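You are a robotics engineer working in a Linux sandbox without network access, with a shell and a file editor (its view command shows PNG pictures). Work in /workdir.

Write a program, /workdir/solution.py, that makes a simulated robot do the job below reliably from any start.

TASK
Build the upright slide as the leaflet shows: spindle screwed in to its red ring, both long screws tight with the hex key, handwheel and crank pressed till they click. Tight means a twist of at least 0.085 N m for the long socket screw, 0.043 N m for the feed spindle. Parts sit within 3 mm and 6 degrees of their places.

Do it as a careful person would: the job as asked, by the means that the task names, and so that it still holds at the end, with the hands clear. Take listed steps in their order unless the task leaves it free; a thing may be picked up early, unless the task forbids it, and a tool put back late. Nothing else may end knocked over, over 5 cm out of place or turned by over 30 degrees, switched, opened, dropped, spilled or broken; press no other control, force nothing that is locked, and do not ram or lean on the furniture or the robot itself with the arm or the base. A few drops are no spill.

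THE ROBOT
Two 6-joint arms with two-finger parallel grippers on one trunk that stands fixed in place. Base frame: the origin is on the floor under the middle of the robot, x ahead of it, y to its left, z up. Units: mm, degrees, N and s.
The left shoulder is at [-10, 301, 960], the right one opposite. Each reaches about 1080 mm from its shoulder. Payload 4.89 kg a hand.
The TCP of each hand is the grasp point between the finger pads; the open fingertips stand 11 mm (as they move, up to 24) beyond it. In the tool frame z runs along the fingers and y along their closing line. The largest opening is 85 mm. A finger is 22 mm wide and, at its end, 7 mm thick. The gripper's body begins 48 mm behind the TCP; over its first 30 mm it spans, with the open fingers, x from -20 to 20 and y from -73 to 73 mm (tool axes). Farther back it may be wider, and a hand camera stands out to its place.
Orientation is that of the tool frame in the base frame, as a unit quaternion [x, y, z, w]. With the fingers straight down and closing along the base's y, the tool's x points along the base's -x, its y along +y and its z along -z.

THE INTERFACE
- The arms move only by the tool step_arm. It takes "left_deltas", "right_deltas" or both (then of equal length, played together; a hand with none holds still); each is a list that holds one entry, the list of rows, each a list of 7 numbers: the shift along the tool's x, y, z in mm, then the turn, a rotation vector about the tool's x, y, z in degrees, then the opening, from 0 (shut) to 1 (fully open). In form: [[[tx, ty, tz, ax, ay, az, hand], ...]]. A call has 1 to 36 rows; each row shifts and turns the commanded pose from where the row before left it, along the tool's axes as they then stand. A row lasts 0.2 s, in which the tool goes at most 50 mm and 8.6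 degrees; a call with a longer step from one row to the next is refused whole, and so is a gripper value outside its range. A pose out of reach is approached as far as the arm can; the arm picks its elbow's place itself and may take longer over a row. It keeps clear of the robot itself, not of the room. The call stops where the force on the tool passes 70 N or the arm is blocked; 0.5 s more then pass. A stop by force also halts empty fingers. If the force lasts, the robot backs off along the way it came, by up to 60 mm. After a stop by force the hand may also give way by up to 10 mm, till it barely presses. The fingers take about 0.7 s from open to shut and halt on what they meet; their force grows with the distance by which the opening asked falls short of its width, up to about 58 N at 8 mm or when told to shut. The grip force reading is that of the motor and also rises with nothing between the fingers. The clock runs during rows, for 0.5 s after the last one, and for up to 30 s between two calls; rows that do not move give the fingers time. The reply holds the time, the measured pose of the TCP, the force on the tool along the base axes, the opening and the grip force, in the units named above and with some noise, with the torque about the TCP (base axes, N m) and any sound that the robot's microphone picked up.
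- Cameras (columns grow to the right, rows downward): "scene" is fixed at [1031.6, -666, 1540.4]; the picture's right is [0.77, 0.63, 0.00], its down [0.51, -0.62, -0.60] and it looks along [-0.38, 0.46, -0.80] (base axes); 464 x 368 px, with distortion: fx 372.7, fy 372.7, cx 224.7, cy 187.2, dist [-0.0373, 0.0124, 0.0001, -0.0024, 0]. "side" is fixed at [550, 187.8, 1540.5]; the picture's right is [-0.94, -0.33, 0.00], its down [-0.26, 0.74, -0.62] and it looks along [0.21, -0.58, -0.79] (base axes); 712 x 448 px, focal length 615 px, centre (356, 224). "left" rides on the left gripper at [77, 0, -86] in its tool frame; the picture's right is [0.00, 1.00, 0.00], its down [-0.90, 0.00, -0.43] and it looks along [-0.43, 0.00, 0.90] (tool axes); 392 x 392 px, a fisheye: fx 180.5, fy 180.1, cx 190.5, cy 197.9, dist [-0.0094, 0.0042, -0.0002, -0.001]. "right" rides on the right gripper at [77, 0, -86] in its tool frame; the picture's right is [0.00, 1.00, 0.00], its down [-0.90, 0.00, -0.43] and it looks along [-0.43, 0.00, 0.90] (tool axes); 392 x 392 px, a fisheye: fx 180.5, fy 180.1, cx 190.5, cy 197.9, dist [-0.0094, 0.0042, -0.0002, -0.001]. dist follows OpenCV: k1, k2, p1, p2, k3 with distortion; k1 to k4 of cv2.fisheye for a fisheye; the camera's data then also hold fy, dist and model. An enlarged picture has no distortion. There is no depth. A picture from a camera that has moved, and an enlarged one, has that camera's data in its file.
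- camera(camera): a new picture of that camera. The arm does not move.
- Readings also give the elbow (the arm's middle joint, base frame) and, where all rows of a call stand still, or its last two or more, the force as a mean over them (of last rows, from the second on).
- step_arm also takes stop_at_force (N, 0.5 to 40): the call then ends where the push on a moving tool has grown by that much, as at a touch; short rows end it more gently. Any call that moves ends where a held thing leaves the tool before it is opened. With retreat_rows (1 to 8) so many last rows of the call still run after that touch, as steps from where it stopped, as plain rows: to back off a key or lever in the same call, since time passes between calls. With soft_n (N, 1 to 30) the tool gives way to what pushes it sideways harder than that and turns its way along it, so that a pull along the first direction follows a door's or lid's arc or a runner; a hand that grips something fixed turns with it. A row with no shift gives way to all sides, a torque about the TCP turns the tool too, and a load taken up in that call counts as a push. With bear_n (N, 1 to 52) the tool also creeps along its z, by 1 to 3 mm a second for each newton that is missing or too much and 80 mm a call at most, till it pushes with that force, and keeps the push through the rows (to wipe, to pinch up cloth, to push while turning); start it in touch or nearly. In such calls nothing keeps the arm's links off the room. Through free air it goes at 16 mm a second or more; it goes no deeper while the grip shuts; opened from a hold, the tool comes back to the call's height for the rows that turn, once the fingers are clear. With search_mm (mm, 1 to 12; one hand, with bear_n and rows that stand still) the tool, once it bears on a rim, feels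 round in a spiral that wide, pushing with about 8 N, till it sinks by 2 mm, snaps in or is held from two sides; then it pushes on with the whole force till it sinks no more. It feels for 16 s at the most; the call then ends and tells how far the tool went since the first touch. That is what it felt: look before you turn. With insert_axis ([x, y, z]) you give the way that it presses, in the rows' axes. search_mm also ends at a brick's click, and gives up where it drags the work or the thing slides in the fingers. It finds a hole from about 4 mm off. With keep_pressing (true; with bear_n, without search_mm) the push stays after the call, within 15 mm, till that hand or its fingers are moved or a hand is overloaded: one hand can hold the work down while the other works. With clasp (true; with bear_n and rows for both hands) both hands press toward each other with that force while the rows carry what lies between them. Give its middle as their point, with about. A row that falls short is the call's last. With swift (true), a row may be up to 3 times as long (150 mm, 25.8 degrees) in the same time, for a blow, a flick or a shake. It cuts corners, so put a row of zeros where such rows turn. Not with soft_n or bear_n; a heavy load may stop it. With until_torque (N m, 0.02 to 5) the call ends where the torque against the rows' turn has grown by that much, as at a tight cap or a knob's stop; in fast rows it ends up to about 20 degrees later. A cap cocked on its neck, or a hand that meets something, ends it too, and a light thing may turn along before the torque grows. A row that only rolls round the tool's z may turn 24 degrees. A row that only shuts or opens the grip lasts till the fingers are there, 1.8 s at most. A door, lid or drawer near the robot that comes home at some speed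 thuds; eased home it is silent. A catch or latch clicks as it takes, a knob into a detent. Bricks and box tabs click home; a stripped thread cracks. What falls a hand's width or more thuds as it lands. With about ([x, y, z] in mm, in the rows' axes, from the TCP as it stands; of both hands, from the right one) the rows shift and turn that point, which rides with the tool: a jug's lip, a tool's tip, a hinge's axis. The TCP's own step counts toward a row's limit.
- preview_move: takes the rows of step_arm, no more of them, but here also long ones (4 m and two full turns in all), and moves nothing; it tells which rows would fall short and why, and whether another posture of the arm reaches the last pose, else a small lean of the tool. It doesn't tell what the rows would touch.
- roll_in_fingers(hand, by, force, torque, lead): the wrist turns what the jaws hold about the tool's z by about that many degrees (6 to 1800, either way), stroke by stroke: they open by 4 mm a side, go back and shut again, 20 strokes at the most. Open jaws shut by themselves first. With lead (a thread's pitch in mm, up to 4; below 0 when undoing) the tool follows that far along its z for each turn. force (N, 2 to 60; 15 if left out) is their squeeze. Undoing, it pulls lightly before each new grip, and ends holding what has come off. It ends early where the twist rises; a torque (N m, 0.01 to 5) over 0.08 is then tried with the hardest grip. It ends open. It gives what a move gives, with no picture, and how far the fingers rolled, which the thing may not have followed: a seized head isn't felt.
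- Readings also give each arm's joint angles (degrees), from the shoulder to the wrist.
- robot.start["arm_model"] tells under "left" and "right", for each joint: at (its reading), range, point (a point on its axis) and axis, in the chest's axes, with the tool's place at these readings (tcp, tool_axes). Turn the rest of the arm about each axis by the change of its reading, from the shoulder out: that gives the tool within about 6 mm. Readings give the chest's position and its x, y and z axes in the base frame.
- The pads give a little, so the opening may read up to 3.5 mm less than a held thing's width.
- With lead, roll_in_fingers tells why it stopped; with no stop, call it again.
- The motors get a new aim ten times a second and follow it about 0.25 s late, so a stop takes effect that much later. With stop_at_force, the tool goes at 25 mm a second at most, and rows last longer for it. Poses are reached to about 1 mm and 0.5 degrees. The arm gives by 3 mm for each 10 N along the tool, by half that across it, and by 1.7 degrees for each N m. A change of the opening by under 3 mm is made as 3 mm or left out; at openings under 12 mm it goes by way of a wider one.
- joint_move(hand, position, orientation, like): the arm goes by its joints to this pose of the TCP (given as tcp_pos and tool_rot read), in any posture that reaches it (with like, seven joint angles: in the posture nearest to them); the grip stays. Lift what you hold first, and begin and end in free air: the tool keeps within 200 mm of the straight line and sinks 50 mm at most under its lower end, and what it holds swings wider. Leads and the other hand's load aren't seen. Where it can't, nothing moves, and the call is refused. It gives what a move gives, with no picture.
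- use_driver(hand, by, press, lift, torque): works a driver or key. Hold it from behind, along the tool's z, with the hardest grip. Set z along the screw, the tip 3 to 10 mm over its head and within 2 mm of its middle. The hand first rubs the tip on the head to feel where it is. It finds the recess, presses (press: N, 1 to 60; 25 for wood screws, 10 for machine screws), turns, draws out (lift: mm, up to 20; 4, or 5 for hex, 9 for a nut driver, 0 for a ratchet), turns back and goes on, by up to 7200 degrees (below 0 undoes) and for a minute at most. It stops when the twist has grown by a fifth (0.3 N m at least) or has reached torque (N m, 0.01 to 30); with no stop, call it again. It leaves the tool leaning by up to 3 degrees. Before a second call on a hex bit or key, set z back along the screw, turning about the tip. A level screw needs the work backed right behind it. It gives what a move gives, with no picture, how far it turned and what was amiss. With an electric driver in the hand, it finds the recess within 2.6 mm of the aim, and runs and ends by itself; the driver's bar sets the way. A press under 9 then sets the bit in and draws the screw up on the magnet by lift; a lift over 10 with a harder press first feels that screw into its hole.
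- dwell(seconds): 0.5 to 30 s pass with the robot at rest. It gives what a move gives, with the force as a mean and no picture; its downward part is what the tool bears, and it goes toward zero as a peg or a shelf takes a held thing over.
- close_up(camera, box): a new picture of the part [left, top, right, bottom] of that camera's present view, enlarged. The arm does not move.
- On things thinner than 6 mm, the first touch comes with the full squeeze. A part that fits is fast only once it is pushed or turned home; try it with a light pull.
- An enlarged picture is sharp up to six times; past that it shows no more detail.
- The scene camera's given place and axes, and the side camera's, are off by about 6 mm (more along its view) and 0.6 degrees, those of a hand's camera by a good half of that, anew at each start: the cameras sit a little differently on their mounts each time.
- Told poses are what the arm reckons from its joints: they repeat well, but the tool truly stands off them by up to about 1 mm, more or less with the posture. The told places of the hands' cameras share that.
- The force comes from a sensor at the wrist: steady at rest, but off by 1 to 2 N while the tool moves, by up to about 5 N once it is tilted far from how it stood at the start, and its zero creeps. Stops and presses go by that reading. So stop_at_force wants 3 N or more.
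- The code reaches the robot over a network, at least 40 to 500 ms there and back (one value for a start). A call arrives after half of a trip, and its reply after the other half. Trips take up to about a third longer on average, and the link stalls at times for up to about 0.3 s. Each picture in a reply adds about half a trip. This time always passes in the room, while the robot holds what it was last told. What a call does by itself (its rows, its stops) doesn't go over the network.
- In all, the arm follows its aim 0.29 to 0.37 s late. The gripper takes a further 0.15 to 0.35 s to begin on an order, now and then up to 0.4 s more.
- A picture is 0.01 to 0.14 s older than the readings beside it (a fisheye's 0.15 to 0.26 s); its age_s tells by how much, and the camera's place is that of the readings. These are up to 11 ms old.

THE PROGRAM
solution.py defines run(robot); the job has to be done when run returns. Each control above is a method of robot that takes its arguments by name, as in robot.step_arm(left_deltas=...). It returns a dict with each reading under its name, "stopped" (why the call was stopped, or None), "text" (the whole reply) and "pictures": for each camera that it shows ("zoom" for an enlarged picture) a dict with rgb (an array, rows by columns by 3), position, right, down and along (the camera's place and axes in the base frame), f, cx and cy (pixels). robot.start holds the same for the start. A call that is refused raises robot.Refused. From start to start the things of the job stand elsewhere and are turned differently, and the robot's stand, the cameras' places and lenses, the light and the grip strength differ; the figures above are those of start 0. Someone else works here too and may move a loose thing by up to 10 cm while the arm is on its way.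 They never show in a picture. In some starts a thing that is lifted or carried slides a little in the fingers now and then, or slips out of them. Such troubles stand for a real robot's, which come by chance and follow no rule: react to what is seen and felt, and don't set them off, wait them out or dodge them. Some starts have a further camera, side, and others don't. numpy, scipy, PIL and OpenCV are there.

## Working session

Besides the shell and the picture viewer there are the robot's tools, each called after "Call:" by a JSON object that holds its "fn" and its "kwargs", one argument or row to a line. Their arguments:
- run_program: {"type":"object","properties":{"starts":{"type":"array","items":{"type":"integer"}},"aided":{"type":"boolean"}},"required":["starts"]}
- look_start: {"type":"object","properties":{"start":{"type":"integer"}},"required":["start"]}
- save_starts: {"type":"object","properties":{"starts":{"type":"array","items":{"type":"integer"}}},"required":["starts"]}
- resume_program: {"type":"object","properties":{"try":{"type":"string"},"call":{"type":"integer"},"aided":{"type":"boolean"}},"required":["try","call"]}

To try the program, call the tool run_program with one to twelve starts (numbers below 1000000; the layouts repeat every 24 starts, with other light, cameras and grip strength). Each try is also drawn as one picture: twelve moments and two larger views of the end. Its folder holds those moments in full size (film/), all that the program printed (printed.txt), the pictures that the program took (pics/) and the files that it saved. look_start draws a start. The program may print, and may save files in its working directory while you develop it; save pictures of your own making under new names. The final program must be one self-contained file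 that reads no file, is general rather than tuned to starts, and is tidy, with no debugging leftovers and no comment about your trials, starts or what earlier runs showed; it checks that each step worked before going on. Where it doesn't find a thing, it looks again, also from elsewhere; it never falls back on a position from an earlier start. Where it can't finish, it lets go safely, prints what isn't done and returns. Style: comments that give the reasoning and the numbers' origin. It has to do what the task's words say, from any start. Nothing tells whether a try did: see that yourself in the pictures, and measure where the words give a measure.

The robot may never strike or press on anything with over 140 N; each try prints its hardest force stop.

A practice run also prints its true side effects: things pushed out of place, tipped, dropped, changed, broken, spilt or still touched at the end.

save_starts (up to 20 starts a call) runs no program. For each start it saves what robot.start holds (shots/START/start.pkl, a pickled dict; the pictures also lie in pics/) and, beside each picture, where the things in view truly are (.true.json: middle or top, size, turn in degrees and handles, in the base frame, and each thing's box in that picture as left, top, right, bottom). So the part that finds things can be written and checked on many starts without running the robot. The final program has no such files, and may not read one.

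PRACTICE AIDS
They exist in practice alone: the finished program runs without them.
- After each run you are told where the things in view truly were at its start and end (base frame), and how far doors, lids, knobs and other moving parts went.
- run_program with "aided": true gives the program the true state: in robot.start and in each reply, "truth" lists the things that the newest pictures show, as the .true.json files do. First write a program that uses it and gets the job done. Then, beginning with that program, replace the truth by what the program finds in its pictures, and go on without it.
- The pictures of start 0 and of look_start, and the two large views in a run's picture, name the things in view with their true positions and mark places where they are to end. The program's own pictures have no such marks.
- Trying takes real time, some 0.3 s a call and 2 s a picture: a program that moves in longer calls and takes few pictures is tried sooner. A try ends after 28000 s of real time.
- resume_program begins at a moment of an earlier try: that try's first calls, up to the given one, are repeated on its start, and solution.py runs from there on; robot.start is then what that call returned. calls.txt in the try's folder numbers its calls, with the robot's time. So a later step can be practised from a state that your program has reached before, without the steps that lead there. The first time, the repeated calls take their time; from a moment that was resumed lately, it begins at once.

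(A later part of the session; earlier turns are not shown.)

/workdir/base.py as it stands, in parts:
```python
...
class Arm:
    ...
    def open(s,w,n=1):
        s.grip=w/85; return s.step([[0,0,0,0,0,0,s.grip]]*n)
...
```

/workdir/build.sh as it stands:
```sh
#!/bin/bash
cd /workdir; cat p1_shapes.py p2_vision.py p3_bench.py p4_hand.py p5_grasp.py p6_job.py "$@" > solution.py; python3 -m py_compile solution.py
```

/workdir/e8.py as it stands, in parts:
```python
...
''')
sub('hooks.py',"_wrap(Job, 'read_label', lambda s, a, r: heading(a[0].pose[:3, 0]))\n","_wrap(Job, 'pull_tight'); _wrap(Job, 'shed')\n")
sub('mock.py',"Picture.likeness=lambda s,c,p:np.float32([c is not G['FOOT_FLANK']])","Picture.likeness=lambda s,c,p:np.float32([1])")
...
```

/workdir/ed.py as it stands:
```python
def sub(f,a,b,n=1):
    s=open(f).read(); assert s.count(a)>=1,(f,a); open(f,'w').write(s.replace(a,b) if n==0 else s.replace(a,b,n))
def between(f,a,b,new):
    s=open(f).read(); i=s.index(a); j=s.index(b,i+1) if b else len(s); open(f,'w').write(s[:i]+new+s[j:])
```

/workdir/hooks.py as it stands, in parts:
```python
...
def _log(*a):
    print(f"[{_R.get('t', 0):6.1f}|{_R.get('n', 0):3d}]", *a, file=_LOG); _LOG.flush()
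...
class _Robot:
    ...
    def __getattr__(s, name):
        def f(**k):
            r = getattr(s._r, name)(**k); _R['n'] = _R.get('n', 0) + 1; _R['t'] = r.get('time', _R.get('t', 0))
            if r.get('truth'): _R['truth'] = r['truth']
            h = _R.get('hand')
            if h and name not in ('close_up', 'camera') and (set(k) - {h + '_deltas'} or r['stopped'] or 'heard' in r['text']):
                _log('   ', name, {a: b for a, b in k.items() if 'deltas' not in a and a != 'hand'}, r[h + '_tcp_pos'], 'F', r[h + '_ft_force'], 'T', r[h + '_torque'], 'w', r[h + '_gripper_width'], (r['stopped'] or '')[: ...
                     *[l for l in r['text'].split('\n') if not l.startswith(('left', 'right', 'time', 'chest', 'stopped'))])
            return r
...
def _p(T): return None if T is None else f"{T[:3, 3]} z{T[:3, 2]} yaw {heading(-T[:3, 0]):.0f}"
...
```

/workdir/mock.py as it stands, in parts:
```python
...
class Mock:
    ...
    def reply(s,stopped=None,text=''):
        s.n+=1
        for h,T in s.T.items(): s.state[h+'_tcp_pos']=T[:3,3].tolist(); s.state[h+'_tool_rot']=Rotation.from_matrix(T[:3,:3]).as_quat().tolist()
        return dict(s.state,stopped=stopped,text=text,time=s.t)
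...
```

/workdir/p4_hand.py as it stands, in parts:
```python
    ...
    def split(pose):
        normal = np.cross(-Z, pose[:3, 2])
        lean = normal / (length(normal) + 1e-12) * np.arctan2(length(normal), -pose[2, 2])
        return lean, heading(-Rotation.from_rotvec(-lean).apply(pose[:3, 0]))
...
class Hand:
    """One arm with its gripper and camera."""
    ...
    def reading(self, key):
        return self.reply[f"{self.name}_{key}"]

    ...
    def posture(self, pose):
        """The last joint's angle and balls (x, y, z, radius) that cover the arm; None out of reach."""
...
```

Call:
{"fn": "run_program", "kwargs": {
  "starts": [216,217,218,219,220,221,222,223,224,225,226,227]
}}

```text
start 216: the program ran to its end; ended at 1438 s after 725 calls; force stops 0; side effects: none; picture: runs/051_start216/film.png
truly, at the start (base frame, mm): slide foot middle [836.0, -300.0, 751.0], turned 58.0 degrees; guide column middle [685.0, -190.0, 794.0], turned -90.0 degrees; red buffer ring middle [665.0, -272.0, 744.0], turned 32.0 degrees; guide column middle [730.0, -190.0, 794.0], turned -90.0 degrees; red buffer ring middle [836.0, -531.0, 744.0], turned -68.0 degrees; slide table middle [633.0, -77.0, 761.0], turned -90.0 degrees; thrust ring middle [671.0, -317.0, 743.0], turned 68.0 degrees; head plate middle [703.0, -364.0, 748.0], turned -175.0 degrees; graduated collar middle [652.0, -508.0, 746.0], turned -6.0 degrees; long socket screw middle [684.0, -122.0, 806.0], turned -90.0 degrees; long socket screw middle [720.0, -122.0, 806.0], turned -90.0 degrees; feed spindle middle [775.0, -190.0, 786.0], turned -90.0 degrees; slide handwheel middle [710.0, -440.0, 748.0], turned 87.0 degrees; crank handle middle [613.0, -183.0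, 746.0], turned 57.0 degrees; stepped shaft middle [680.0, -10.0, 774.0], turned -90.0 degrees; short shaft middle [715.0, -10.0, 767.0], turned -90.0 degrees
truly, at the end (base frame, mm): slide foot middle [835.0, -300.0, 751.0], turned 58.0 degrees; guide column middle [848.0, -280.0, 802.0], turned 143.0 degrees; red buffer ring middle [822.0, -320.0, 766.0], turned -1.0 degrees; guide column middle [822.0, -320.0, 802.0], turned -95.0 degrees; red buffer ring middle [848.0, -279.0, 766.0], turned -66.0 degrees; slide table middle [832.0, -298.0, 791.0], turned -123.0 degrees; thrust ring middle [835.0, -300.0, 848.0], turned 146.0 degrees; head plate middle [835.0, -300.0, 856.0], turned -123.0 degrees; graduated collar middle [835.0, -300.0, 870.0], turned 22.0 degrees; long socket screw middle [848.0, -280.0, 808.0], turned 57.0 degrees; long socket screw middle [822.0, -320.0, 808.0], turned 164.0 degrees; feed spindle middle [835.0, -300.0, 844.0], turned -163.0 degrees; slide handwheel middle [835.0, -300.0, 885.0], turned -124.0 degrees; crank handle middle [824.0, -315.0, 903.0], turned -167.0 degrees; blue hex key middle [776.0, -122.0, 797.0], turned -90.0 degrees; leaflet middle [1089.0, -281.0, 873.0], turned -89.0 degrees
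  setback: the head plate left the fingers
  setback: the screw left the fingers
  setback: the screw is not where it was
The upright slide is built.

start 217: the program ran to its end; ended at 1352 s after 617 calls; force stops 0; side effects: none; picture: runs/051_start217/film.png
truly, at the start (base frame, mm): slide foot middle [874.0, -286.0, 751.0], turned 123.0 degrees; guide column middle [735.0, -90.0, 794.0], turned -90.0 degrees; red buffer ring middle [807.0, -153.0, 744.0], turned -26.0 degrees; guide column middle [780.0, -90.0, 794.0], turned -90.0 degrees; red buffer ring middle [670.0, -341.0, 744.0], turned -8.0 degrees; slide table middle [680.0, -104.0, 761.0], turned 87.0 degrees; thrust ring middle [673.0, -8.0, 743.0], turned 109.0 degrees; head plate middle [745.0, -310.0, 748.0], turned -180.0 degrees; graduated collar middle [926.0, -404.0, 746.0], turned 179.0 degrees; long socket screw middle [734.0, -22.0, 806.0], turned -90.0 degrees; long socket screw middle [770.0, -22.0, 806.0], turned -90.0 degrees; feed spindle middle [825.0, -90.0, 786.0], turned -90.0 degrees; slide handwheel middle [766.0, -417.0, 748.0], turned 80.0 degrees; crank handle middle [724.0, -195.0, 746.0], turned 115.0 degrees; stepped shaft middle [730.0, 90.0, 774.0], turned -90.0 degrees; short shaft middle [765.0, 90.0, 767.0], turned -90.0 degrees
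truly, at the end (base frame, mm): slide foot middle [875.0, -285.0, 751.0], turned 123.0 degrees; guide column middle [862.0, -265.0, 802.0], turned 142.0 degrees; red buffer ring middle [862.0, -265.0, 766.0], turned 26.0 degrees; guide column middle [888.0, -305.0, 802.0], turned -110.0 degrees; red buffer ring middle [888.0, -305.0, 766.0], turned -24.0 degrees; slide table middle [871.0, -287.0, 791.0], turned -57.0 degrees; thrust ring middle [875.0, -285.0, 848.0], turned 98.0 degrees; head plate middle [875.0, -285.0, 856.0], turned 123.0 degrees; graduated collar middle [875.0, -285.0, 870.0], turned 1.0 degrees; long socket screw middle [861.0, -265.0, 808.0], turned 19.0 degrees; long socket screw middle [888.0, -305.0, 808.0], turned 21.0 degrees; feed spindle middle [875.0, -285.0, 844.0], turned -28.0 degrees; slide handwheel middle [875.0, -285.0, 885.0], turned -57.0 degrees; crank handle middle [885.0, -301.0, 903.0], turned 51.0 degrees; leaflet middle [1107.0, -251.0, 873.0], turned -95.0 degrees; blue hex key middle [825.0, -24.0, 797.0], turned -90.0 degrees
The upright slide is built.

start 218: the program ran to its end; ended at 1433 s after 663 calls; force stops 0; side effects: none; picture: runs/051_start218/film.png
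truly, at the start (base frame, mm): slide foot middle [798.0, -270.0, 751.0], turned -83.0 degrees; guide column middle [735.0, -140.0, 794.0], turned -90.0 degrees; red buffer ring middle [710.0, -214.0, 744.0], turned 98.0 degrees; guide column middle [780.0, -140.0, 794.0], turned -90.0 degrees; red buffer ring middle [713.0, -21.0, 744.0], turned 145.0 degrees; slide table middle [769.0, -398.0, 761.0], turned 8.0 degrees; thrust ring middle [998.0, -238.0, 743.0], turned 171.0 degrees; head plate middle [793.0, -503.0, 748.0], turned 45.0 degrees; graduated collar middle [936.0, -263.0, 746.0], turned -53.0 degrees; long socket screw middle [734.0, -72.0, 806.0], turned -90.0 degrees; long socket screw middle [770.0, -72.0, 806.0], turned -90.0 degrees; feed spindle middle [825.0, -140.0, 786.0], turned -90.0 degrees; slide handwheel middle [917.0, -397.0, 748.0], turned 75.0 degrees; crank handle middle [711.0, -266.0, 746.0], turned 143.0 degrees; stepped shaft middle [730.0, 40.0, 774.0], turned -90.0 degrees; short shaft middle [765.0, 40.0, 767.0], turned -90.0 degrees
truly, at the end (base frame, mm): slide foot middle [798.0, -270.0, 751.0], turned -83.0 degrees; guide column middle [795.0, -246.0, 802.0], turned 129.0 degrees; red buffer ring middle [795.0, -245.0, 766.0], turned -76.0 degrees; guide column middle [801.0, -294.0, 802.0], turned -100.0 degrees; red buffer ring middle [801.0, -294.0, 766.0], turned 24.0 degrees; slide table middle [794.0, -270.0, 791.0], turned -82.0 degrees; thrust ring middle [798.0, -270.0, 848.0], turned 105.0 degrees; head plate middle [798.0, -270.0, 856.0], turned 97.0 degrees; graduated collar middle [798.0, -269.0, 870.0], turned 120.0 degrees; long socket screw middle [795.0, -246.0, 808.0], turned 6.0 degrees; long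 socket screw middle [801.0, -294.0, 808.0], turned 23.0 degrees; feed spindle middle [798.0, -270.0, 844.0], turned -7.0 degrees; slide handwheel middle [798.0, -270.0, 885.0], turned -82.0 degrees; crank handle middle [800.0, -288.0, 903.0], turned 53.0 degrees; blue hex key middle [826.0, -72.0, 797.0], turned -90.0 degrees; leaflet middle [1128.0, -204.0, 873.0], turned -92.0 degrees
truly, parts that move: door turns from 0 (shut) to 100 (open) degrees: 0 at the start, 0 to 0 on the way, 0 at the end
The upright slide is built.

start 219: the program ran to its end; ended at 1485 s after 669 calls; force stops 0; side effects: none; picture: runs/051_start219/film.png
truly, at the start (base frame, mm): slide foot middle [830.0, -309.0, 751.0], turned 88.0 degrees; guide column middle [685.0, -140.0, 794.0], turned -90.0 degrees; red buffer ring middle [748.0, -464.0, 744.0], turned -135.0 degrees; guide column middle [730.0, -140.0, 794.0], turned -90.0 degrees; red buffer ring middle [912.0, -231.0, 744.0], turned -168.0 degrees; slide table middle [711.0, -263.0, 761.0], turned -43.0 degrees; thrust ring middle [927.0, -345.0, 743.0], turned 96.0 degrees; head plate middle [758.0, -521.0, 748.0], turned -169.0 degrees; graduated collar middle [628.0, -136.0, 746.0], turned 157.0 degrees; long socket screw middle [684.0, -72.0, 806.0], turned -90.0 degrees; long socket screw middle [720.0, -72.0, 806.0], turned -90.0 degrees; feed spindle middle [775.0, -140.0, 786.0], turned -90.0 degrees; slide handwheel middle [900.0, -436.0, 748.0], turned 97.0 degrees; crank handle middle [825.0, -153.0, 746.0], turned 149.0 degrees; stepped shaft middle [680.0, 40.0, 774.0], turned -90.0 degrees; gear spacer middle [670.0, 140.0, 744.0], turned -90.0 degrees
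truly, at the end (base frame, mm): slide foot middle [830.0, -309.0, 751.0], turned 88.0 degrees; guide column middle [831.0, -284.0, 802.0], turned 41.0 degrees; red buffer ring middle [831.0, -284.0, 766.0], turned -44.0 degrees; guide column middle [829.0, -332.0, 802.0], turned -74.0 degrees; red buffer ring middle [829.0, -332.0, 766.0], turned 151.0 degrees; slide table middle [826.0, -308.0, 791.0], turned -93.0 degrees; thrust ring middle [830.0, -308.0, 848.0], turned 78.0 degrees; head plate middle [830.0, -308.0, 856.0], turned -92.0 degrees; graduated collar middle [830.0, -308.0, 870.0], turned 94.0 degrees; long socket screw middle [831.0, -285.0, 808.0], turned 120.0 degrees; long socket screw middle [829.0, -332.0, 808.0], turned -87.0 degrees; feed spindle middle [830.0, -308.0, 844.0], turned 176.0 degrees; slide handwheel middle [830.0, -308.0, 885.0], turned -91.0 degrees; crank handle middle [829.0, -327.0, 903.0], turned 89.0 degrees; blue hex key middle [776.0, -71.0, 797.0], turned -90.0 degrees; leaflet middle [1087.0, -347.0, 873.0], turned -80.0 degrees
The upright slide is built.

start 220: the program ran to its end; ended at 1405 s after 638 calls; force stops 0; side effects: none; picture: runs/051_start220/film.png
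truly, at the start (base frame, mm): slide foot middle [871.0, -299.0, 751.0], turned 28.0 degrees; guide column middle [735.0, -90.0, 794.0], turned -90.0 degrees; red buffer ring middle [980.0, 3.0, 744.0], turned 46.0 degrees; guide column middle [780.0, -90.0, 794.0], turned -90.0 degrees; red buffer ring middle [720.0, 30.0, 744.0], turned -52.0 degrees; slide table middle [715.0, -280.0, 761.0], turned 147.0 degrees; thrust ring middle [767.0, 25.0, 743.0], turned 10.0 degrees; head plate middle [736.0, -396.0, 748.0], turned 21.0 degrees; graduated collar middle [900.0, -130.0, 746.0], turned 130.0 degrees; long socket screw middle [734.0, -22.0, 806.0], turned -90.0 degrees; long socket screw middle [770.0, -22.0, 806.0], turned -90.0 degrees; feed spindle middle [825.0, -90.0, 786.0], turned -90.0 degrees; slide handwheel middle [903.0, -448.0, 748.0], turned -51.0 degrees; crank handle middle [761.0, -186.0, 746.0], turned 118.0 degrees; stepped shaft middle [730.0, 90.0, 774.0], turned -90.0 degrees; blue hex key middle [826.0, -22.0, 797.0], turned -90.0 degrees
truly, at the end (base frame, mm): slide foot middle [873.0, -301.0, 751.0], turned 28.0 degrees; guide column middle [894.0, -290.0, 802.0], turned 114.0 degrees; red buffer ring middle [894.0, -291.0, 766.0], turned 79.0 degrees; guide column middle [851.0, -313.0, 802.0], turned -70.0 degrees; red buffer ring middle [851.0, -313.0, 766.0], turned -137.0 degrees; slide table middle [871.0, -298.0, 791.0], turned -152.0 degrees; thrust ring middle [873.0, -301.0, 848.0], turned -52.0 degrees; head plate middle [872.0, -301.0, 856.0], turned 28.0 degrees; graduated collar middle [873.0, -301.0, 870.0], turned 74.0 degrees; long socket screw middle [894.0, -290.0, 808.0], turned 9.0 degrees; long socket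 screw middle [851.0, -312.0, 808.0], turned 24.0 degrees; feed spindle middle [873.0, -301.0, 844.0], turned -167.0 degrees; slide handwheel middle [873.0, -301.0, 885.0], turned -152.0 degrees; crank handle middle [856.0, -310.0, 903.0], turned 44.0 degrees; leaflet middle [1129.0, -284.0, 873.0], turned -103.0 degrees; blue hex key middle [826.0, -22.0, 797.0], turned -90.0 degrees
  setback: the collar is not where it was
The upright slide is built.

start 221: the program ran to its end; ended at 1440 s after 714 calls; force stops 0; side effects: none; picture: runs/051_start221/film.png
truly, at the start (base frame, mm): slide foot middle [794.0, -253.0, 751.0], turned 115.0 degrees; guide column middle [685.0, -140.0, 794.0], turned -90.0 degrees; red buffer ring middle [810.0, -459.0, 744.0], turned 175.0 degrees; guide column middle [730.0, -140.0, 794.0], turned -90.0 degrees; red buffer ring middle [620.0, -124.0, 744.0], turned 29.0 degrees; slide table middle [668.0, -273.0, 761.0], turned 82.0 degrees; thrust ring middle [954.0, -94.0, 743.0], turned -54.0 degrees; head plate middle [835.0, -380.0, 748.0], turned -70.0 degrees; graduated collar middle [902.0, -313.0, 746.0], turned -165.0 degrees; long socket screw middle [684.0, -72.0, 806.0], turned -90.0 degrees; long socket screw middle [720.0, -72.0, 806.0], turned -90.0 degrees; feed spindle middle [775.0, -140.0, 786.0], turned -90.0 degrees; slide handwheel middle [706.0, -402.0, 748.0], turned -31.0 degrees; crank handle middle [737.0, -13.0, 746.0], turned -87.0 degrees; stepped shaft middle [680.0, 40.0, 774.0], turned -90.0 degrees; gear spacer middle [670.0, 140.0, 744.0], turned -90.0 degrees
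truly, at the end (base frame, mm): slide foot middle [794.0, -252.0, 751.0], turned 115.0 degrees; guide column middle [784.0, -231.0, 802.0], turned 133.0 degrees; red buffer ring middle [784.0, -230.0, 766.0], turned 145.0 degrees; guide column middle [804.0, -274.0, 802.0], turned -90.0 degrees; red buffer ring middle [805.0, -274.0, 766.0], turned 32.0 degrees; slide table middle [790.0, -254.0, 791.0], turned -65.0 degrees; thrust ring middle [794.0, -252.0, 848.0], turned -157.0 degrees; head plate middle [794.0, -252.0, 856.0], turned 115.0 degrees; graduated collar middle [794.0, -252.0, 870.0], turned 108.0 degrees; long socket screw middle [784.0, -231.0, 808.0], turned 28.0 degrees; long socket screw middle [804.0, -274.0, 808.0], turned 17.0 degrees; feed spindle middle [794.0, -252.0, 844.0], turned 160.0 degrees; slide handwheel middle [794.0, -252.0, 885.0], turned -65.0 degrees; crank handle middle [802.0, -270.0, 903.0], turned -150.0 degrees; blue hex key middle [776.0, -72.0, 797.0], turned -90.0 degrees; leaflet middle [1088.0, -356.0, 873.0], turned -83.0 degrees
  setback: the fingers did not close on the thrust ring
  setback: the thrust ring is not where it was
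  setback: the thrust ring left the fingers
The upright slide is built.

start 222: the program ran to its end; ended at 1620 s after 707 calls; force stops 0; side effects: none; picture: runs/051_start222/film.png
truly, at the start (base frame, mm): slide foot middle [894.0, -271.0, 751.0], turned 86.0 degrees; guide column middle [735.0, -140.0, 794.0], turned -90.0 degrees; red buffer ring middle [796.0, -5.0, 744.0], turned 137.0 degrees; guide column middle [780.0, -140.0, 794.0], turned -90.0 degrees; red buffer ring middle [906.0, 1.0, 744.0], turned 69.0 degrees; slide table middle [741.0, -231.0, 761.0], turned -107.0 degrees; thrust ring middle [974.0, -203.0, 743.0], turned -149.0 degrees; head plate middle [832.0, -470.0, 748.0], turned -91.0 degrees; graduated collar middle [799.0, -558.0, 746.0], turned -52.0 degrees; long socket screw middle [734.0, -72.0, 806.0], turned -90.0 degrees; long socket screw middle [770.0, -72.0, 806.0], turned -90.0 degrees; feed spindle middle [825.0, -140.0, 786.0], turned -90.0 degrees; slide handwheel middle [729.0, -412.0, 748.0], turned 97.0 degrees; crank handle middle [770.0, -306.0, 746.0], turned -50.0 degrees; stepped shaft middle [730.0, 40.0, 774.0], turned -90.0 degrees; gear spacer middle [720.0, 140.0, 744.0], turned -90.0 degrees
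truly, at the end (base frame, mm): slide foot middle [894.0, -271.0, 751.0], turned 86.0 degrees; guide column middle [896.0, -247.0, 802.0], turned 92.0 degrees; red buffer ring middle [896.0, -247.0, 766.0], turned -57.0 degrees; guide column middle [892.0, -295.0, 802.0], turned -76.0 degrees; red buffer ring middle [892.0, -295.0, 766.0], turned 41.0 degrees; slide table middle [890.0, -271.0, 791.0], turned -94.0 degrees; thrust ring middle [894.0, -271.0, 848.0], turned -60.0 degrees; head plate middle [894.0, -272.0, 856.0], turned -95.0 degrees; graduated collar middle [894.0, -272.0, 870.0], turned 65.0 degrees; long socket screw middle [896.0, -247.0, 808.0], turned 61.0 degrees; long socket screw middle [893.0, -295.0, 808.0], turned 9.0 degrees; feed spindle middle [894.0, -271.0, 844.0], turned 131.0 degrees; slide handwheel middle [894.0, -271.0, 885.0], turned -93.0 degrees; crank handle middle [893.0, -290.0, 903.0], turned 43.0 degrees; leaflet middle [1112.0, -328.0, 873.0], turned -87.0 degrees; blue hex key middle [824.0, -72.0, 797.0], turned -90.0 degrees
  setback: the handwheel has turned in the fingers
  setback: the handwheel left the fingers
The upright slide is built.

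start 223: the program ran to its end; ended at 1274 s after 620 calls; force stops 0; side effects: none; picture: runs/051_start223/film.png
truly, at the start (base frame, mm): slide foot middle [896.0, -283.0, 751.0], turned -31.0 degrees; guide column middle [735.0, -140.0, 794.0], turned -90.0 degrees; red buffer ring middle [694.0, -2.0, 744.0], turned -48.0 degrees; guide column middle [780.0, -140.0, 794.0], turned -90.0 degrees; red buffer ring middle [699.0, -333.0, 744.0], turned 178.0 degrees; slide table middle [749.0, -265.0, 761.0], turned -13.0 degrees; thrust ring middle [973.0, -112.0, 743.0], turned 58.0 degrees; head plate middle [720.0, -468.0, 748.0], turned -30.0 degrees; graduated collar middle [931.0, -427.0, 746.0], turned -14.0 degrees; long socket screw middle [734.0, -72.0, 806.0], turned -90.0 degrees; long socket screw middle [770.0, -72.0, 806.0], turned -90.0 degrees; feed spindle middle [825.0, -140.0, 786.0], turned -90.0 degrees; slide handwheel middle [848.0, -433.0, 748.0], turned -118.0 degrees; crank handle middle [742.0, -207.0, 746.0], turned 58.0 degrees; stepped shaft middle [730.0, 40.0, 774.0], turned -90.0 degrees; short shaft middle [765.0, 40.0, 767.0], turned -90.0 degrees
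truly, at the end (base frame, mm): slide foot middle [871.0, -305.0, 751.0], turned -31.0 degrees; guide column middle [850.0, -293.0, 802.0], turned 122.0 degrees; red buffer ring middle [891.0, -318.0, 766.0], turned -100.0 degrees; guide column middle [891.0, -318.0, 802.0], turned -106.0 degrees; red buffer ring middle [850.0, -292.0, 766.0], turned -170.0 degrees; slide table middle [868.0, -309.0, 791.0], turned -31.0 degrees; thrust ring middle [870.0, -305.0, 848.0], turned 26.0 degrees; head plate middle [871.0, -305.0, 856.0], turned -31.0 degrees; graduated collar middle [871.0, -305.0, 870.0], turned 119.0 degrees; long socket screw middle [850.0, -293.0, 808.0], turned 59.0 degrees; long socket screw middle [891.0, -318.0, 808.0], turned 13.0 degrees; feed spindle middle [871.0, -305.0, 844.0], turned -16.0 degrees; slide handwheel middle [871.0, -305.0, 885.0], turned -29.0 degrees; crank handle middle [887.0, -314.0, 903.0], turned 90.0 degrees; blue hex key middle [825.0, -74.0, 797.0], turned -90.0 degrees; leaflet middle [1142.0, -243.0, 873.0], turned -92.0 degrees
The upright slide is built.

start 224: the program ran to its end; ended at 291 s after 159 calls; force stops 0; side effects: none; picture: runs/051_start224/film.png
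truly, at the start (base frame, mm): slide foot middle [784.0, -338.0, 751.0], turned 5.0 degrees; guide column middle [785.0, -90.0, 794.0], turned -90.0 degrees; red buffer ring middle [913.0, -390.0, 744.0], turned -161.0 degrees; guide column middle [830.0, -90.0, 794.0], turned -90.0 degrees; red buffer ring middle [977.0, 44.0, 744.0], turned 112.0 degrees; slide table middle [995.0, -193.0, 761.0], turned -101.0 degrees; thrust ring middle [917.0, -442.0, 743.0], turned 60.0 degrees; head plate middle [789.0, -213.0, 748.0], turned -145.0 degrees; graduated collar middle [919.0, -328.0, 746.0], turned -165.0 degrees; long socket screw middle [784.0, -22.0, 806.0], turned -90.0 degrees; long socket screw middle [820.0, -22.0, 806.0], turned -90.0 degrees; feed spindle middle [875.0, -90.0, 786.0], turned -90.0 degrees; slide handwheel middle [891.0, -215.0, 748.0], turned 179.0 degrees; crank handle middle [742.0, 36.0, 746.0], turned -22.0 degrees; door middle [150.0, -606.0, 999.0], turned to 0.0 degrees (shut 0.0, open 100.0); stepped shaft middle [780.0, 90.0, 774.0], turned -90.0 degrees
truly, at the end (base frame, mm): slide foot middle [784.0, -338.0, 751.0], turned 5.0 degrees; guide column middle [760.0, -340.0, 802.0], turned 126.0 degrees; red buffer ring middle [760.0, -340.0, 766.0], turned 157.0 degrees; guide column middle [808.0, -336.0, 802.0], turned -70.0 degrees; red buffer ring middle [970.0, 56.0, 744.0], turned 103.0 degrees; slide table middle [995.0, -193.0, 761.0], turned -101.0 degrees; thrust ring middle [917.0, -442.0, 743.0], turned 60.0 degrees; head plate middle [789.0, -213.0, 748.0], turned -145.0 degrees; graduated collar middle [919.0, -328.0, 746.0], turned -165.0 degrees; long socket screw middle [784.0, -22.0, 806.0], turned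 -90.0 degrees; long socket screw middle [820.0, -22.0, 806.0], turned -90.0 degrees; feed spindle middle [875.0, -90.0, 786.0], turned -90.0 degrees; slide handwheel middle [891.0, -215.0, 748.0], turned 179.0 degrees; crank handle middle [742.0, 36.0, 746.0], turned -22.0 degrees; cover screw middle [920.0, 90.0, 761.0], turned -90.0 degrees; cover screw middle [885.0, 90.0, 761.0], turned -90.0 degrees
truly, parts that move: door turns from 0 (shut) to 100 (open) degrees: 0 at the start, 0 to 0 on the way, 0 at the end
  setback: the fingers did not close on the buffer ring
  setback: no place from which to look
  setback: no place from which to look
  setback: no place from which to look
  setback: no place from which to look
  setback: no place from which to look
  setback: no place from which to look
  setback: no place from which to look
  setback: no place from which to look
  setback: no place from which to look
  setback: no place from which to look
  setback: no place from which to look
Not done: fitting a buffer ring; fitting the table; screwing the spindle in; fitting the thrust ring; fitting the head plate; putting a screw in; putting a screw in; tightening a screw; tightening a screw; putting the key back; fitting the collar; fitting the handwheel; pressing the handwheel home; fitting the crank; pressing the crank home; clearing the hands

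start 225: the program ran to its end; ended at 1449 s after 655 calls; force stops 0; side effects: none; picture: runs/051_start225/film.png
truly, at the start (base frame, mm): slide foot middle [954.0, -349.0, 751.0], turned -85.0 degrees; guide column middle [785.0, -190.0, 794.0], turned -90.0 degrees; red buffer ring middle [879.0, -259.0, 744.0], turned -79.0 degrees; guide column middle [830.0, -190.0, 794.0], turned -90.0 degrees; red buffer ring middle [811.0, -65.0, 744.0], turned -154.0 degrees; slide table middle [852.0, -360.0, 761.0], turned -103.0 degrees; thrust ring middle [743.0, -295.0, 743.0], turned 64.0 degrees; head plate middle [799.0, -509.0, 748.0], turned -97.0 degrees; graduated collar middle [760.0, -390.0, 746.0], turned -108.0 degrees; long socket screw middle [784.0, -122.0, 806.0], turned -90.0 degrees; long socket screw middle [820.0, -122.0, 806.0], turned -90.0 degrees; feed spindle middle [875.0, -190.0, 786.0], turned -90.0 degrees; slide handwheel middle [937.0, -474.0, 748.0], turned -39.0 degrees; crank handle middle [928.0, -214.0, 746.0], turned -178.0 degrees; stepped shaft middle [780.0, -10.0, 774.0], turned -90.0 degrees; gear spacer middle [770.0, 90.0, 744.0], turned -90.0 degrees
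truly, at the end (base frame, mm): slide foot middle [870.0, -380.0, 751.0], turned -86.0 degrees; guide column middle [869.0, -355.0, 802.0], turned 121.0 degrees; red buffer ring middle [868.0, -355.0, 766.0], turned -85.0 degrees; guide column middle [872.0, -403.0, 802.0], turned -84.0 degrees; red buffer ring middle [872.0, -403.0, 766.0], turned 49.0 degrees; slide table middle [866.0, -379.0, 791.0], turned -87.0 degrees; thrust ring middle [870.0, -379.0, 848.0], turned 21.0 degrees; head plate middle [870.0, -379.0, 856.0], turned -87.0 degrees; graduated collar middle [870.0, -379.0, 870.0], turned -164.0 degrees; long socket screw middle [869.0, -356.0, 808.0], turned -7.0 degrees; long socket screw middle [872.0, -404.0, 808.0], turned 35.0 degrees; feed spindle middle [870.0, -379.0, 844.0], turned -11.0 degrees; slide handwheel middle [870.0, -379.0, 885.0], turned -85.0 degrees; crank handle middle [872.0, -398.0, 903.0], turned 35.0 degrees; blue hex key middle [877.0, -124.0, 797.0], turned -90.0 degrees; leaflet middle [1186.0, -325.0, 873.0], turned -86.0 degrees
truly, parts that move: door turns from 0 (shut) to 100 (open) degrees: 0 at the start, 0 to 0 on the way, 0 at the end
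  setback: the fingers did not close on the table
  setback: the table is not where it was
The upright slide is built.

start 226: the program ran to its end; ended at 1484 s after 654 calls; force stops 0; side effects: none; picture: runs/051_start226/film.png
truly, at the start (base frame, mm): slide foot middle [719.0, 414.0, 751.0], turned -58.0 degrees; guide column middle [513.0, 456.0, 794.0], turned -45.0 degrees; red buffer ring middle [627.0, 461.0, 744.0], turned 75.0 degrees; guide column middle [545.0, 488.0, 794.0], turned -45.0 degrees; red buffer ring middle [816.0, 312.0, 744.0], turned -121.0 degrees; slide table middle [552.0, 374.0, 761.0], turned 6.0 degrees; thrust ring middle [704.0, 578.0, 743.0], turned -21.0 degrees; head plate middle [669.0, 277.0, 748.0], turned -65.0 degrees; graduated collar middle [782.0, 501.0, 746.0], turned 15.0 degrees; long socket screw middle [464.0, 503.0, 806.0], turned -45.0 degrees; long socket screw middle [489.0, 529.0, 806.0], turned -45.0 degrees; feed spindle middle [576.0, 520.0, 786.0], turned -45.0 degrees; slide handwheel middle [869.0, 251.0, 748.0], turned 136.0 degrees; crank handle middle [575.0, 649.0, 747.0], turned -30.0 degrees; blue hex key middle [529.0, 568.0, 797.0], turned -45.0 degrees; black shaft middle [431.0, 629.0, 777.0], turned -45.0 degrees
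truly, at the end (base frame, mm): slide foot middle [719.0, 414.0, 751.0], turned -58.0 degrees; guide column middle [706.0, 434.0, 802.0], turned 55.0 degrees; red buffer ring middle [731.0, 394.0, 766.0], turned 62.0 degrees; guide column middle [732.0, 393.0, 802.0], turned -58.0 degrees; red buffer ring middle [706.0, 434.0, 766.0], turned -172.0 degrees; slide table middle [716.0, 412.0, 791.0], turned -58.0 degrees; thrust ring middle [719.0, 414.0, 848.0], turned -51.0 degrees; head plate middle [719.0, 414.0, 856.0], turned -58.0 degrees; graduated collar middle [719.0, 414.0, 870.0], turned -27.0 degrees; long socket screw middle [706.0, 434.0, 808.0], turned 117.0 degrees; long socket screw middle [731.0, 394.0, 808.0], turned 76.0 degrees; feed spindle middle [719.0, 414.0, 844.0], turned 17.0 degrees; slide handwheel middle [719.0, 414.0, 885.0], turned -57.0 degrees; crank handle middle [729.0, 398.0, 903.0], turned 16.0 degrees; door middle [428.0, -358.0, 999.0], turned to 0.0 degrees (shut 0.0, open 100.0); blue hex key middle [530.0, 569.0, 797.0], turned -45.0 degrees
truly, parts that move: door turns from 0 (shut) to 100 (open) degrees: 0 at the start, 0 to 0 on the way, 0 at the end
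The upright slide is built.

start 227: the program ran to its end; ended at 1448 s after 660 calls; force stops 0; side effects: none; picture: runs/051_start227/film.png
truly, at the start (base frame, mm): slide foot middle [917.0, -218.0, 751.0], turned 55.0 degrees; guide column middle [785.0, -90.0, 794.0], turned -90.0 degrees; red buffer ring middle [753.0, 53.0, 744.0], turned 22.0 degrees; guide column middle [830.0, -90.0, 794.0], turned -90.0 degrees; red buffer ring middle [1049.0, -228.0, 744.0], turned -178.0 degrees; slide table middle [796.0, -204.0, 761.0], turned 172.0 degrees; thrust ring middle [731.0, -266.0, 743.0], turned -74.0 degrees; head plate middle [799.0, -354.0, 748.0], turned 102.0 degrees; graduated collar middle [1045.0, -169.0, 746.0], turned 116.0 degrees; long socket screw middle [784.0, -22.0, 806.0], turned -90.0 degrees; long socket screw middle [820.0, -22.0, 806.0], turned -90.0 degrees; feed spindle middle [875.0, -90.0, 786.0], turned -90.0 degrees; slide handwheel middle [937.0, -400.0, 748.0], turned 4.0 degrees; crank handle middle [733.0, -142.0, 746.0], turned 34.0 degrees; stepped shaft middle [780.0, 90.0, 774.0], turned -90.0 degrees; short shaft middle [815.0, 90.0, 767.0], turned -90.0 degrees
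truly, at the end (base frame, mm): slide foot middle [870.0, -279.0, 751.0], turned 25.0 degrees; guide column middle [892.0, -269.0, 802.0], turned -154.0 degrees; red buffer ring middle [849.0, -289.0, 766.0], turned -37.0 degrees; guide column middle [849.0, -289.0, 802.0], turned -64.0 degrees; red buffer ring middle [892.0, -268.0, 766.0], turned -129.0 degrees; slide table middle [869.0, -275.0, 791.0], turned -155.0 degrees; thrust ring middle [871.0, -278.0, 848.0], turned -33.0 degrees; head plate middle [870.0, -279.0, 856.0], turned 25.0 degrees; graduated collar middle [870.0, -279.0, 870.0], turned -38.0 degrees; long socket screw middle [892.0, -269.0, 808.0], turned -93.0 degrees; long socket screw middle [849.0, -289.0, 808.0], turned -71.0 degrees; feed spindle middle [871.0, -279.0, 844.0], turned 175.0 degrees; slide handwheel middle [871.0, -279.0, 885.0], turned -155.0 degrees; crank handle middle [853.0, -287.0, 903.0], turned 41.0 degrees; blue hex key middle [877.0, -23.0, 797.0], turned -90.0 degrees; leaflet middle [1184.0, -252.0, 873.0], turned -90.0 degrees
The upright slide is built.
```

```bash
cd /workdir; tail -70 runs/051_start224/log.txt | cut -c1-260; ls runs/051_start224
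```

```text
[ 150.3| 76]   settle [  0.43  -0.26 -14.67] 0.30 [0.03 0.74 0.13] 0.30 [ 0.33 -0.26 -0.27] 0.30 [ 0.33 -0.16 -0.27] 0.30 [ 0.33 -0.06 -0.07] 0.30
[ 153.3| 77]     step_arm {'stop_at_force': 8, 'soft_n': 3} [760.3, -339.6, 857.6] F [0.0, 0.0, 2.4] T [0.01, 0.11, 0.0] w 14.0 stopped in row 12 (right hand): the force on the tool changed by as mu
[ 153.3| 77] lower_onto ('miss', array([0.18, 0.17, 0.06])) cpu 0.6
[ 157.8| 80] attempt ('=======', 'fit', [('column', -24.0)], True) cpu 2.0
[ 161.6| 83] look tilt 0 dist 160 f 832 cpu 0.3
[ 161.6| 83]   match9 inspect column q0.86 [-0.09  0.41] [829.36 -89.61 745.69] 
[ 172.2| 89]   settle [  0.01   0.65 -15.49] 0.44 [ 0.11 -0.55  0.71] 0.47 [ 0.01 -0.55 -0.69] 0.47 [-0.09 -0.65  0.11] 0.47 [-0.19 -0.45  0.01] 0.47
[ 174.9| 90]     step_arm {'stop_at_force': 6} [829.8, -89.4, 850.1] F [-0.1, 0.3, 1.7] T [-0.06, 0.0, 0.0] w 28.1 
[ 178.3| 92] pick ('column', '[830.11 -89.45 849.81] z[-0.01 -0.   -1.  ] yaw -20', 28, 'w', 13.1, 'hold', '[ -0.56  -0.   104.51] z[ 0.    0.01 -1.  ] yaw -110') cpu 0.0
[ 183.4| 95] look tilt 0 dist 251 f 412 cpu 0.2
[ 183.4| 95]   match10 find_again foot q0.99 [ 0.03  0.2  -0.05] [ 783.16 -337.64  741.69] 
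[ 186.9| 98] look tilt 0 dist 200 f 832 cpu 0.2
[ 186.9| 98]   match11 aim face q0.89 [ 0.27 -0.06] [ 807.33 -335.52  763.69] 
[ 186.9| 99]   match12 hold column q0.91 [ 0.07 -0.28 -0.12 -0.4  -0.11] [ 885.05 -361.36  765.31] 
[ 186.9| 99] measure_hold (True, '[ -1.15  -0.39 104.39] z[ 0.    0.01 -1.  ] yaw -110') cpu 0.5
[ 192.0|103]   match13 seat column q0.93 [-0.] [ 807.66 -335.34  781.82] 
[ 192.0|103] measure_hold (True, '[ -1.15  -0.39 104.39] z[ 0.    0.01 -1.  ] yaw -110') cpu 0.2
[ 197.4|106]   settle [ -0.22  -0.26 -15.12] 0.26 [-0.32 -0.16  0.48] 0.26 [-0.42 -0.16  0.18] 0.26 [0.18 0.14 0.28] 0.26
[ 200.4|107]     step_arm {'stop_at_force': 8, 'soft_n': 3} [806.5, -335.8, 858.1] F [-0.3, -0.1, 1.9] T [-0.06, -0.02, 0.01] w 13.1 stopped in row 12 (right hand): the force on the tool changed by as mu
[ 200.4|107] lower_onto ('miss', array([ 0.32, -0.05,  0.02])) cpu 0.7
[ 204.7|110] attempt ('=======', 'fit', [('column', 24.0)], True) cpu 1.9
[ 211.0|114] look tilt 0 dist 159 f 832 cpu 0.3
[ 211.0|114]   match14 find_again buffer ring q0.99 [ 0.6  -1.49] [ 912.79 -389.98  741.69] 
[ 222.5|121]   settle [  0.19   0.22 -14.87] 0.23 [-0.41 -0.38 -0.07] 0.23 [-0.41 -0.38 -0.07] 0.23 [ 0.59  0.22 -0.37] 0.23 [ 0.49 -0.08  0.43] 0.23
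[ 225.2|122]     step_arm {'stop_at_force': 6} [912.8, -390.0, 765.0] F [0.1, -1.1, 1.4] T [0.13, 0.04, 0.01] w 37.5 
[ 228.0|124] pick ('buffer ring', '[ 912.79 -389.98  765.63] z[ 0.  0. -1.] yaw 40', 38, 'w', 23.9, 'hold', '[ 0.03  0.   23.21] z[ 0. -0. -1.] yaw 40') cpu 0.0
[ 232.0|127] look tilt 0 dist 250 f 416 cpu 0.2
[ 232.0|127]   match15 find_again foot q0.99 [ 0.04 -0.19  0.09] [ 782.97 -337.55  741.69] 
[ 234.2|129] look tilt 0 dist 140 f 827 cpu 0.2
[ 234.2|129]   match16 aim face q0.88 [ 0.62 -0.01] [ 759.7  -339.77  853.69] 
[ 238.7|133]   match17 hold buffer ring q0.95 [-0.    0.3  -0.84 -0.37 -0.06] [ 759.78 -339.17  872.15] 
[ 238.7|133] measure_hold (True, '[-0.39  0.3  23.15] z[ 0.02 -0.   -1.  ] yaw 40') cpu 0.7
[ 244.6|136]   settle [ -0.06  -0.62 -15.45] 0.60 [-0.26  0.18  0.35] 0.60 [ 0.37  0.06 -0.15] 0.53 [ 0.07 -0.07  0.25] 0.26
[ 248.3|137]     step_arm {'stop_at_force': 8, 'soft_n': 3} [759.8, -340.3, 857.8] F [0.2, -0.5, 1.1] T [0.05, 0.03, -0.02] w 23.9 
[ 252.0|138]     step_arm {'stop_at_force': 8, 'soft_n': 3} [759.0, -339.9, 834.9] F [0.2, -0.2, 1.5] T [0.01, 0.02, -0.01] w 23.9 
[ 255.7|139]     step_arm {'stop_at_force': 8, 'soft_n': 3} [759.7, -340.0, 811.6] F [-0.1, -0.4, 1.7] T [0.03, -0.01, -0.01] w 23.9 
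[ 255.7|139] lower_onto ('miss', array([0.03, 0.07, 0.75])) cpu 0.7
[ 263.4|145] look tilt 0 dist 251 f 422 cpu 0.2
[ 263.4|145] attempt ('=======', 'fit', [('buffer ring', -24.0)], True) cpu 2.2
[ 270.1|148] look tilt 0 dist 190 f 972 cpu 0.3
[ 270.1|148]   match18 find_again buffer ring q0.99 [ 0.41 -2.43] [976.65  42.7  741.69] 
[ 279.8|156]   settle [ -3.45  -1.74 -65.47] 144.35 [ -3.85  -1.04 -64.17] 144.35 [ -3.15  -0.44 -64.07] 143.91 [ -3.55   0.46 -64.07] 143.91 [ -4.15   1.36 -64.07] 143.70
[ 287.7|157]     step_arm {'stop_at_force': 6} [977.8, 36.8, 772.7] F [-0.1, -1.7, 5.9] T [-0.14, 0.24, 0.09] w 32.9 
[ 290.9|159] pick RAISED the fingers did not close on the buffer ring
[ 290.9|159] relocate RAISED the fingers did not close on the buffer ring
[ 290.9|159] ##   setback: the fingers did not close on the buffer ring
[ 290.9|159] look RAISED no place from which to look
[ 290.9|159] ##   setback: no place from which to look
[ 290.9|159] look RAISED no place from which to look
[ 290.9|159] ##   setback: no place from which to look
[ 290.9|159] look RAISED no place from which to look
[ 290.9|159] ##   setback: no place from which to look
[ 290.9|159] look RAISED no place from which to look
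[ 290.9|159] ##   setback: no place from which to look
[ 290.9|159] look RAISED no place from which to look
[ 290.9|159] ##   setback: no place from which to look
[ 290.9|159] look RAISED no place from which to look
[ 290.9|159] ##   setback: no place from which to look
[ 290.9|159] look RAISED no place from which to look
[ 290.9|159] ##   setback: no place from which to look
[ 290.9|159] look RAISED no place from which to look
[ 290.9|159] ##   setback: no place from which to look
[ 290.9|159] look RAISED no place from which to look
[ 290.9|159] ##   setback: no place from which to look
[ 290.9|159] look RAISED no place from which to look
[ 290.9|159] ##   setback: no place from which to look
[ 290.9|159] look RAISED no place from which to look
[ 290.9|159] ##   setback: no place from which to look
[ 290.9|159] attempt ('=======', 'fit', [('buffer ring', 24.0)], False) cpu 21.4
[ 290.9|159] ## Not done: fitting a buffer ring; fitting the table; screwing the spindle in; fitting the thrust ring; fitting the head plate; putting a screw in; putting a screw in; tightening a screw; tightening a screw; putting the key back; fitting the coll
calls.txt
film
film.png
log.txt
m001.jpg
m001.pkl
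m002.jpg
m002.pkl
m003.jpg
m003.pkl
m004.jpg
m004.pkl
m005.jpg
m005.pkl
m006.jpg
m006.pkl
m007.jpg
m007.pkl
m008.jpg
m008.pkl
m009.jpg
m009.pkl
m010.jpg
m010.pkl
m011.jpg
m011.pkl
m012.jpg
m012.pkl
m013.jpg
m013.pkl
m014.jpg
m014.pkl
m015.jpg
m015.pkl
m016.jpg
m016.pkl
m017.jpg
m017.pkl
m018.jpg
m018.pkl
pics
printed.txt
solution.py
```

View /workdir/runs/051_start224/film.png

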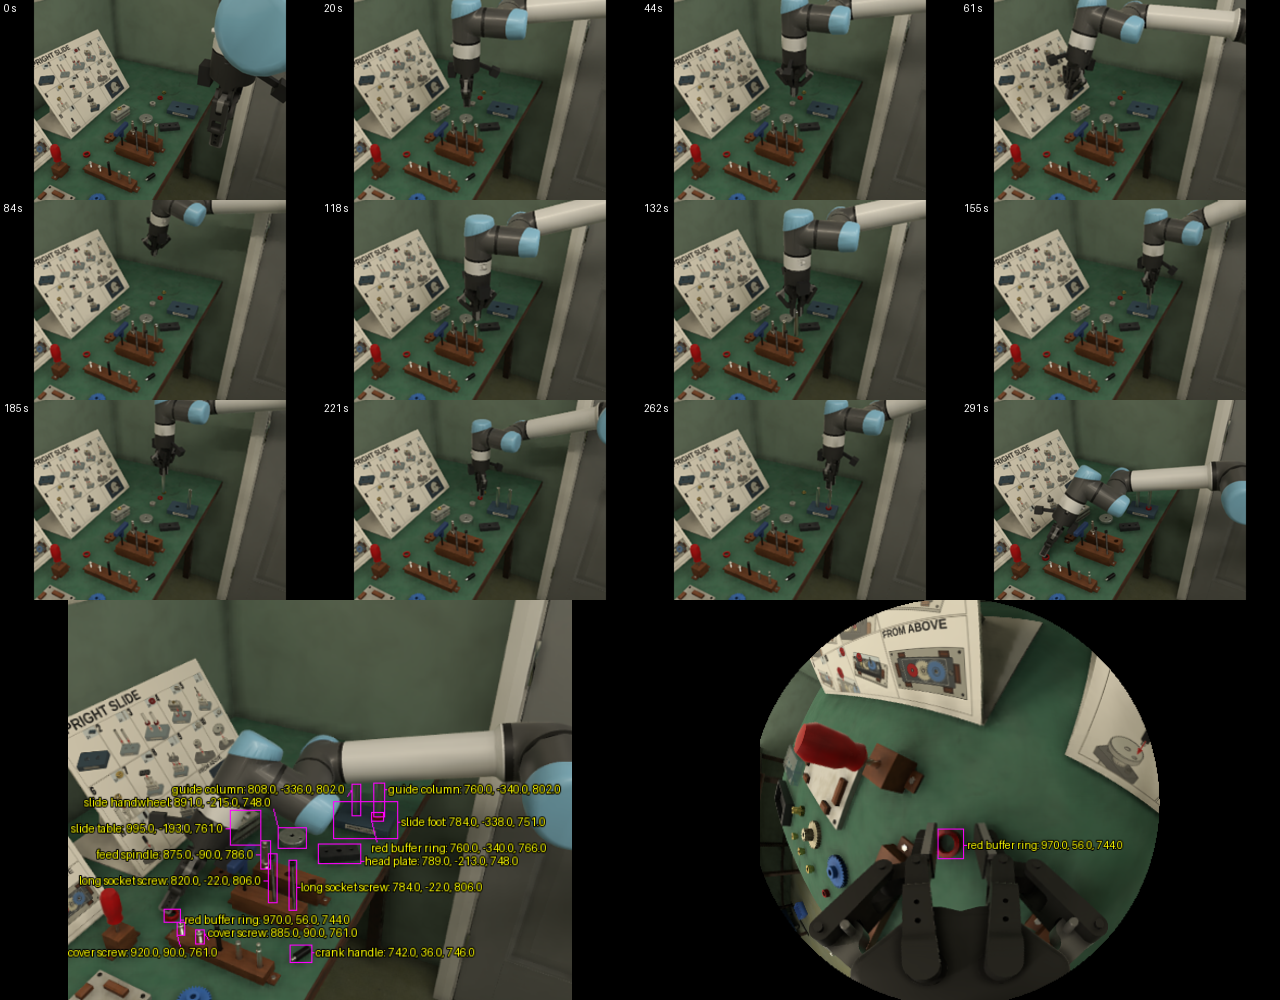

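```bash
cd /workdir; tail -16 runs/051_start224/calls.txt | cut -c1-900; ls runs/051_start224/pics | tail -5
```

```text
144 263.4 s step_arm
145 263.5 s close_up
146 268.6 s step_arm
147 270.1 s step_arm
148 270.2 s close_up
149 272.5 s step_arm
150 274.2 s step_arm
151 275.1 s step_arm
152 276.2 s step_arm
153 277.1 s step_arm
154 278.0 s step_arm
155 278.9 s step_arm
156 279.8 s step_arm
157 287.7 s step_arm
158 289.4 s step_arm
159 290.9 s step_arm
160_zoom.png
174_zoom.json
174_zoom.png
177_zoom.json
177_zoom.png
```

```bash
cd /workdir; python3 - <<'EOF'
from ed import *
sub('hooks.py',"(set(k) - {h + '_deltas'} or r['stopped'] or 'heard' in r['text'])","(set(k) - {h + '_deltas'} or r['stopped'] or [l for l in r['text'].split('\\n') if l and not l.startswith(('left', 'right', 'time', 'chest', 'stopped'))])")
EOF
cat > tmp/h.py <<'EOF'

_line0 = Hand.line
def _line(s, goal, *a, **k):
    r = _line0(s, goal, *a, **k)
    if _R.get('n', 0) > 144:
        _log('   line to', _p(goal), a, 'posture', s.posture(goal) and s.posture(goal)[0], '-> at', _p(s.pose), s.reading('joint angles'), '\n', s.reply['text'])
        _pk.dump((goal, s.pose, s.reply['text']), open(f"line{_R['n']}.pkl", 'wb'))
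    if _R.get('n', 0) > 156: raise SystemExit
    return r
Hand.line = _line
EOF
./build.sh hooks.py tmp/h.py
```

```text
(no output)
```

Call:
{"fn": "run_program", "kwargs": {
  "starts": [224]
}}

```text
start 224: the program ran to its end; ended at 288 s after 157 calls; force stops 0; side effects: none; picture: runs/052_start224/film.png
truly, at the start (base frame, mm): slide foot middle [784.0, -338.0, 751.0], turned 5.0 degrees; guide column middle [785.0, -90.0, 794.0], turned -90.0 degrees; red buffer ring middle [913.0, -390.0, 744.0], turned -161.0 degrees; guide column middle [830.0, -90.0, 794.0], turned -90.0 degrees; red buffer ring middle [977.0, 44.0, 744.0], turned 112.0 degrees; slide table middle [995.0, -193.0, 761.0], turned -101.0 degrees; thrust ring middle [917.0, -442.0, 743.0], turned 60.0 degrees; head plate middle [789.0, -213.0, 748.0], turned -145.0 degrees; graduated collar middle [919.0, -328.0, 746.0], turned -165.0 degrees; long socket screw middle [784.0, -22.0, 806.0], turned -90.0 degrees; long socket screw middle [820.0, -22.0, 806.0], turned -90.0 degrees; feed spindle middle [875.0, -90.0, 786.0], turned -90.0 degrees; slide handwheel middle [891.0, -215.0, 748.0], turned 179.0 degrees; crank handle middle [742.0, 36.0, 746.0], turned -22.0 degrees; door middle [150.0, -606.0, 999.0], turned to 0.0 degrees (shut 0.0, open 100.0); stepped shaft middle [780.0, 90.0, 774.0], turned -90.0 degrees
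truly, at the end (base frame, mm): slide foot middle [784.0, -338.0, 751.0], turned 5.0 degrees; guide column middle [760.0, -340.0, 802.0], turned 125.0 degrees; red buffer ring middle [913.0, -390.0, 744.0], turned -161.0 degrees; guide column middle [808.0, -336.0, 802.0], turned -70.0 degrees; red buffer ring middle [760.0, -340.0, 766.0], turned 41.0 degrees; slide table middle [995.0, -193.0, 761.0], turned -101.0 degrees; thrust ring middle [917.0, -442.0, 743.0], turned 60.0 degrees; head plate middle [789.0, -213.0, 748.0], turned -145.0 degrees; graduated collar middle [919.0, -328.0, 746.0], turned -165.0 degrees; long socket screw middle [784.0, -22.0, 806.0], turned -90.0 degrees; long socket screw middle [820.0, -22.0, 806.0], turned -90.0 degrees; feed spindle middle [875.0, -90.0, 786.0], turned -90.0 degrees; slide handwheel middle [891.0, -215.0, 748.0], turned 179.0 degrees; crank handle middle [742.0, 36.0, 746.0], turned -22.0 degrees; leaflet middle [1179.0, -202.0, 873.0], turned -89.0 degrees; blue hex key middle [876.0, -22.0, 797.0], turned -90.0 degrees
truly, parts that move: door turns from 0 (shut) to 100 (open) degrees: 0 at the start, 0 to 0 on the way, 0 at the end
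```

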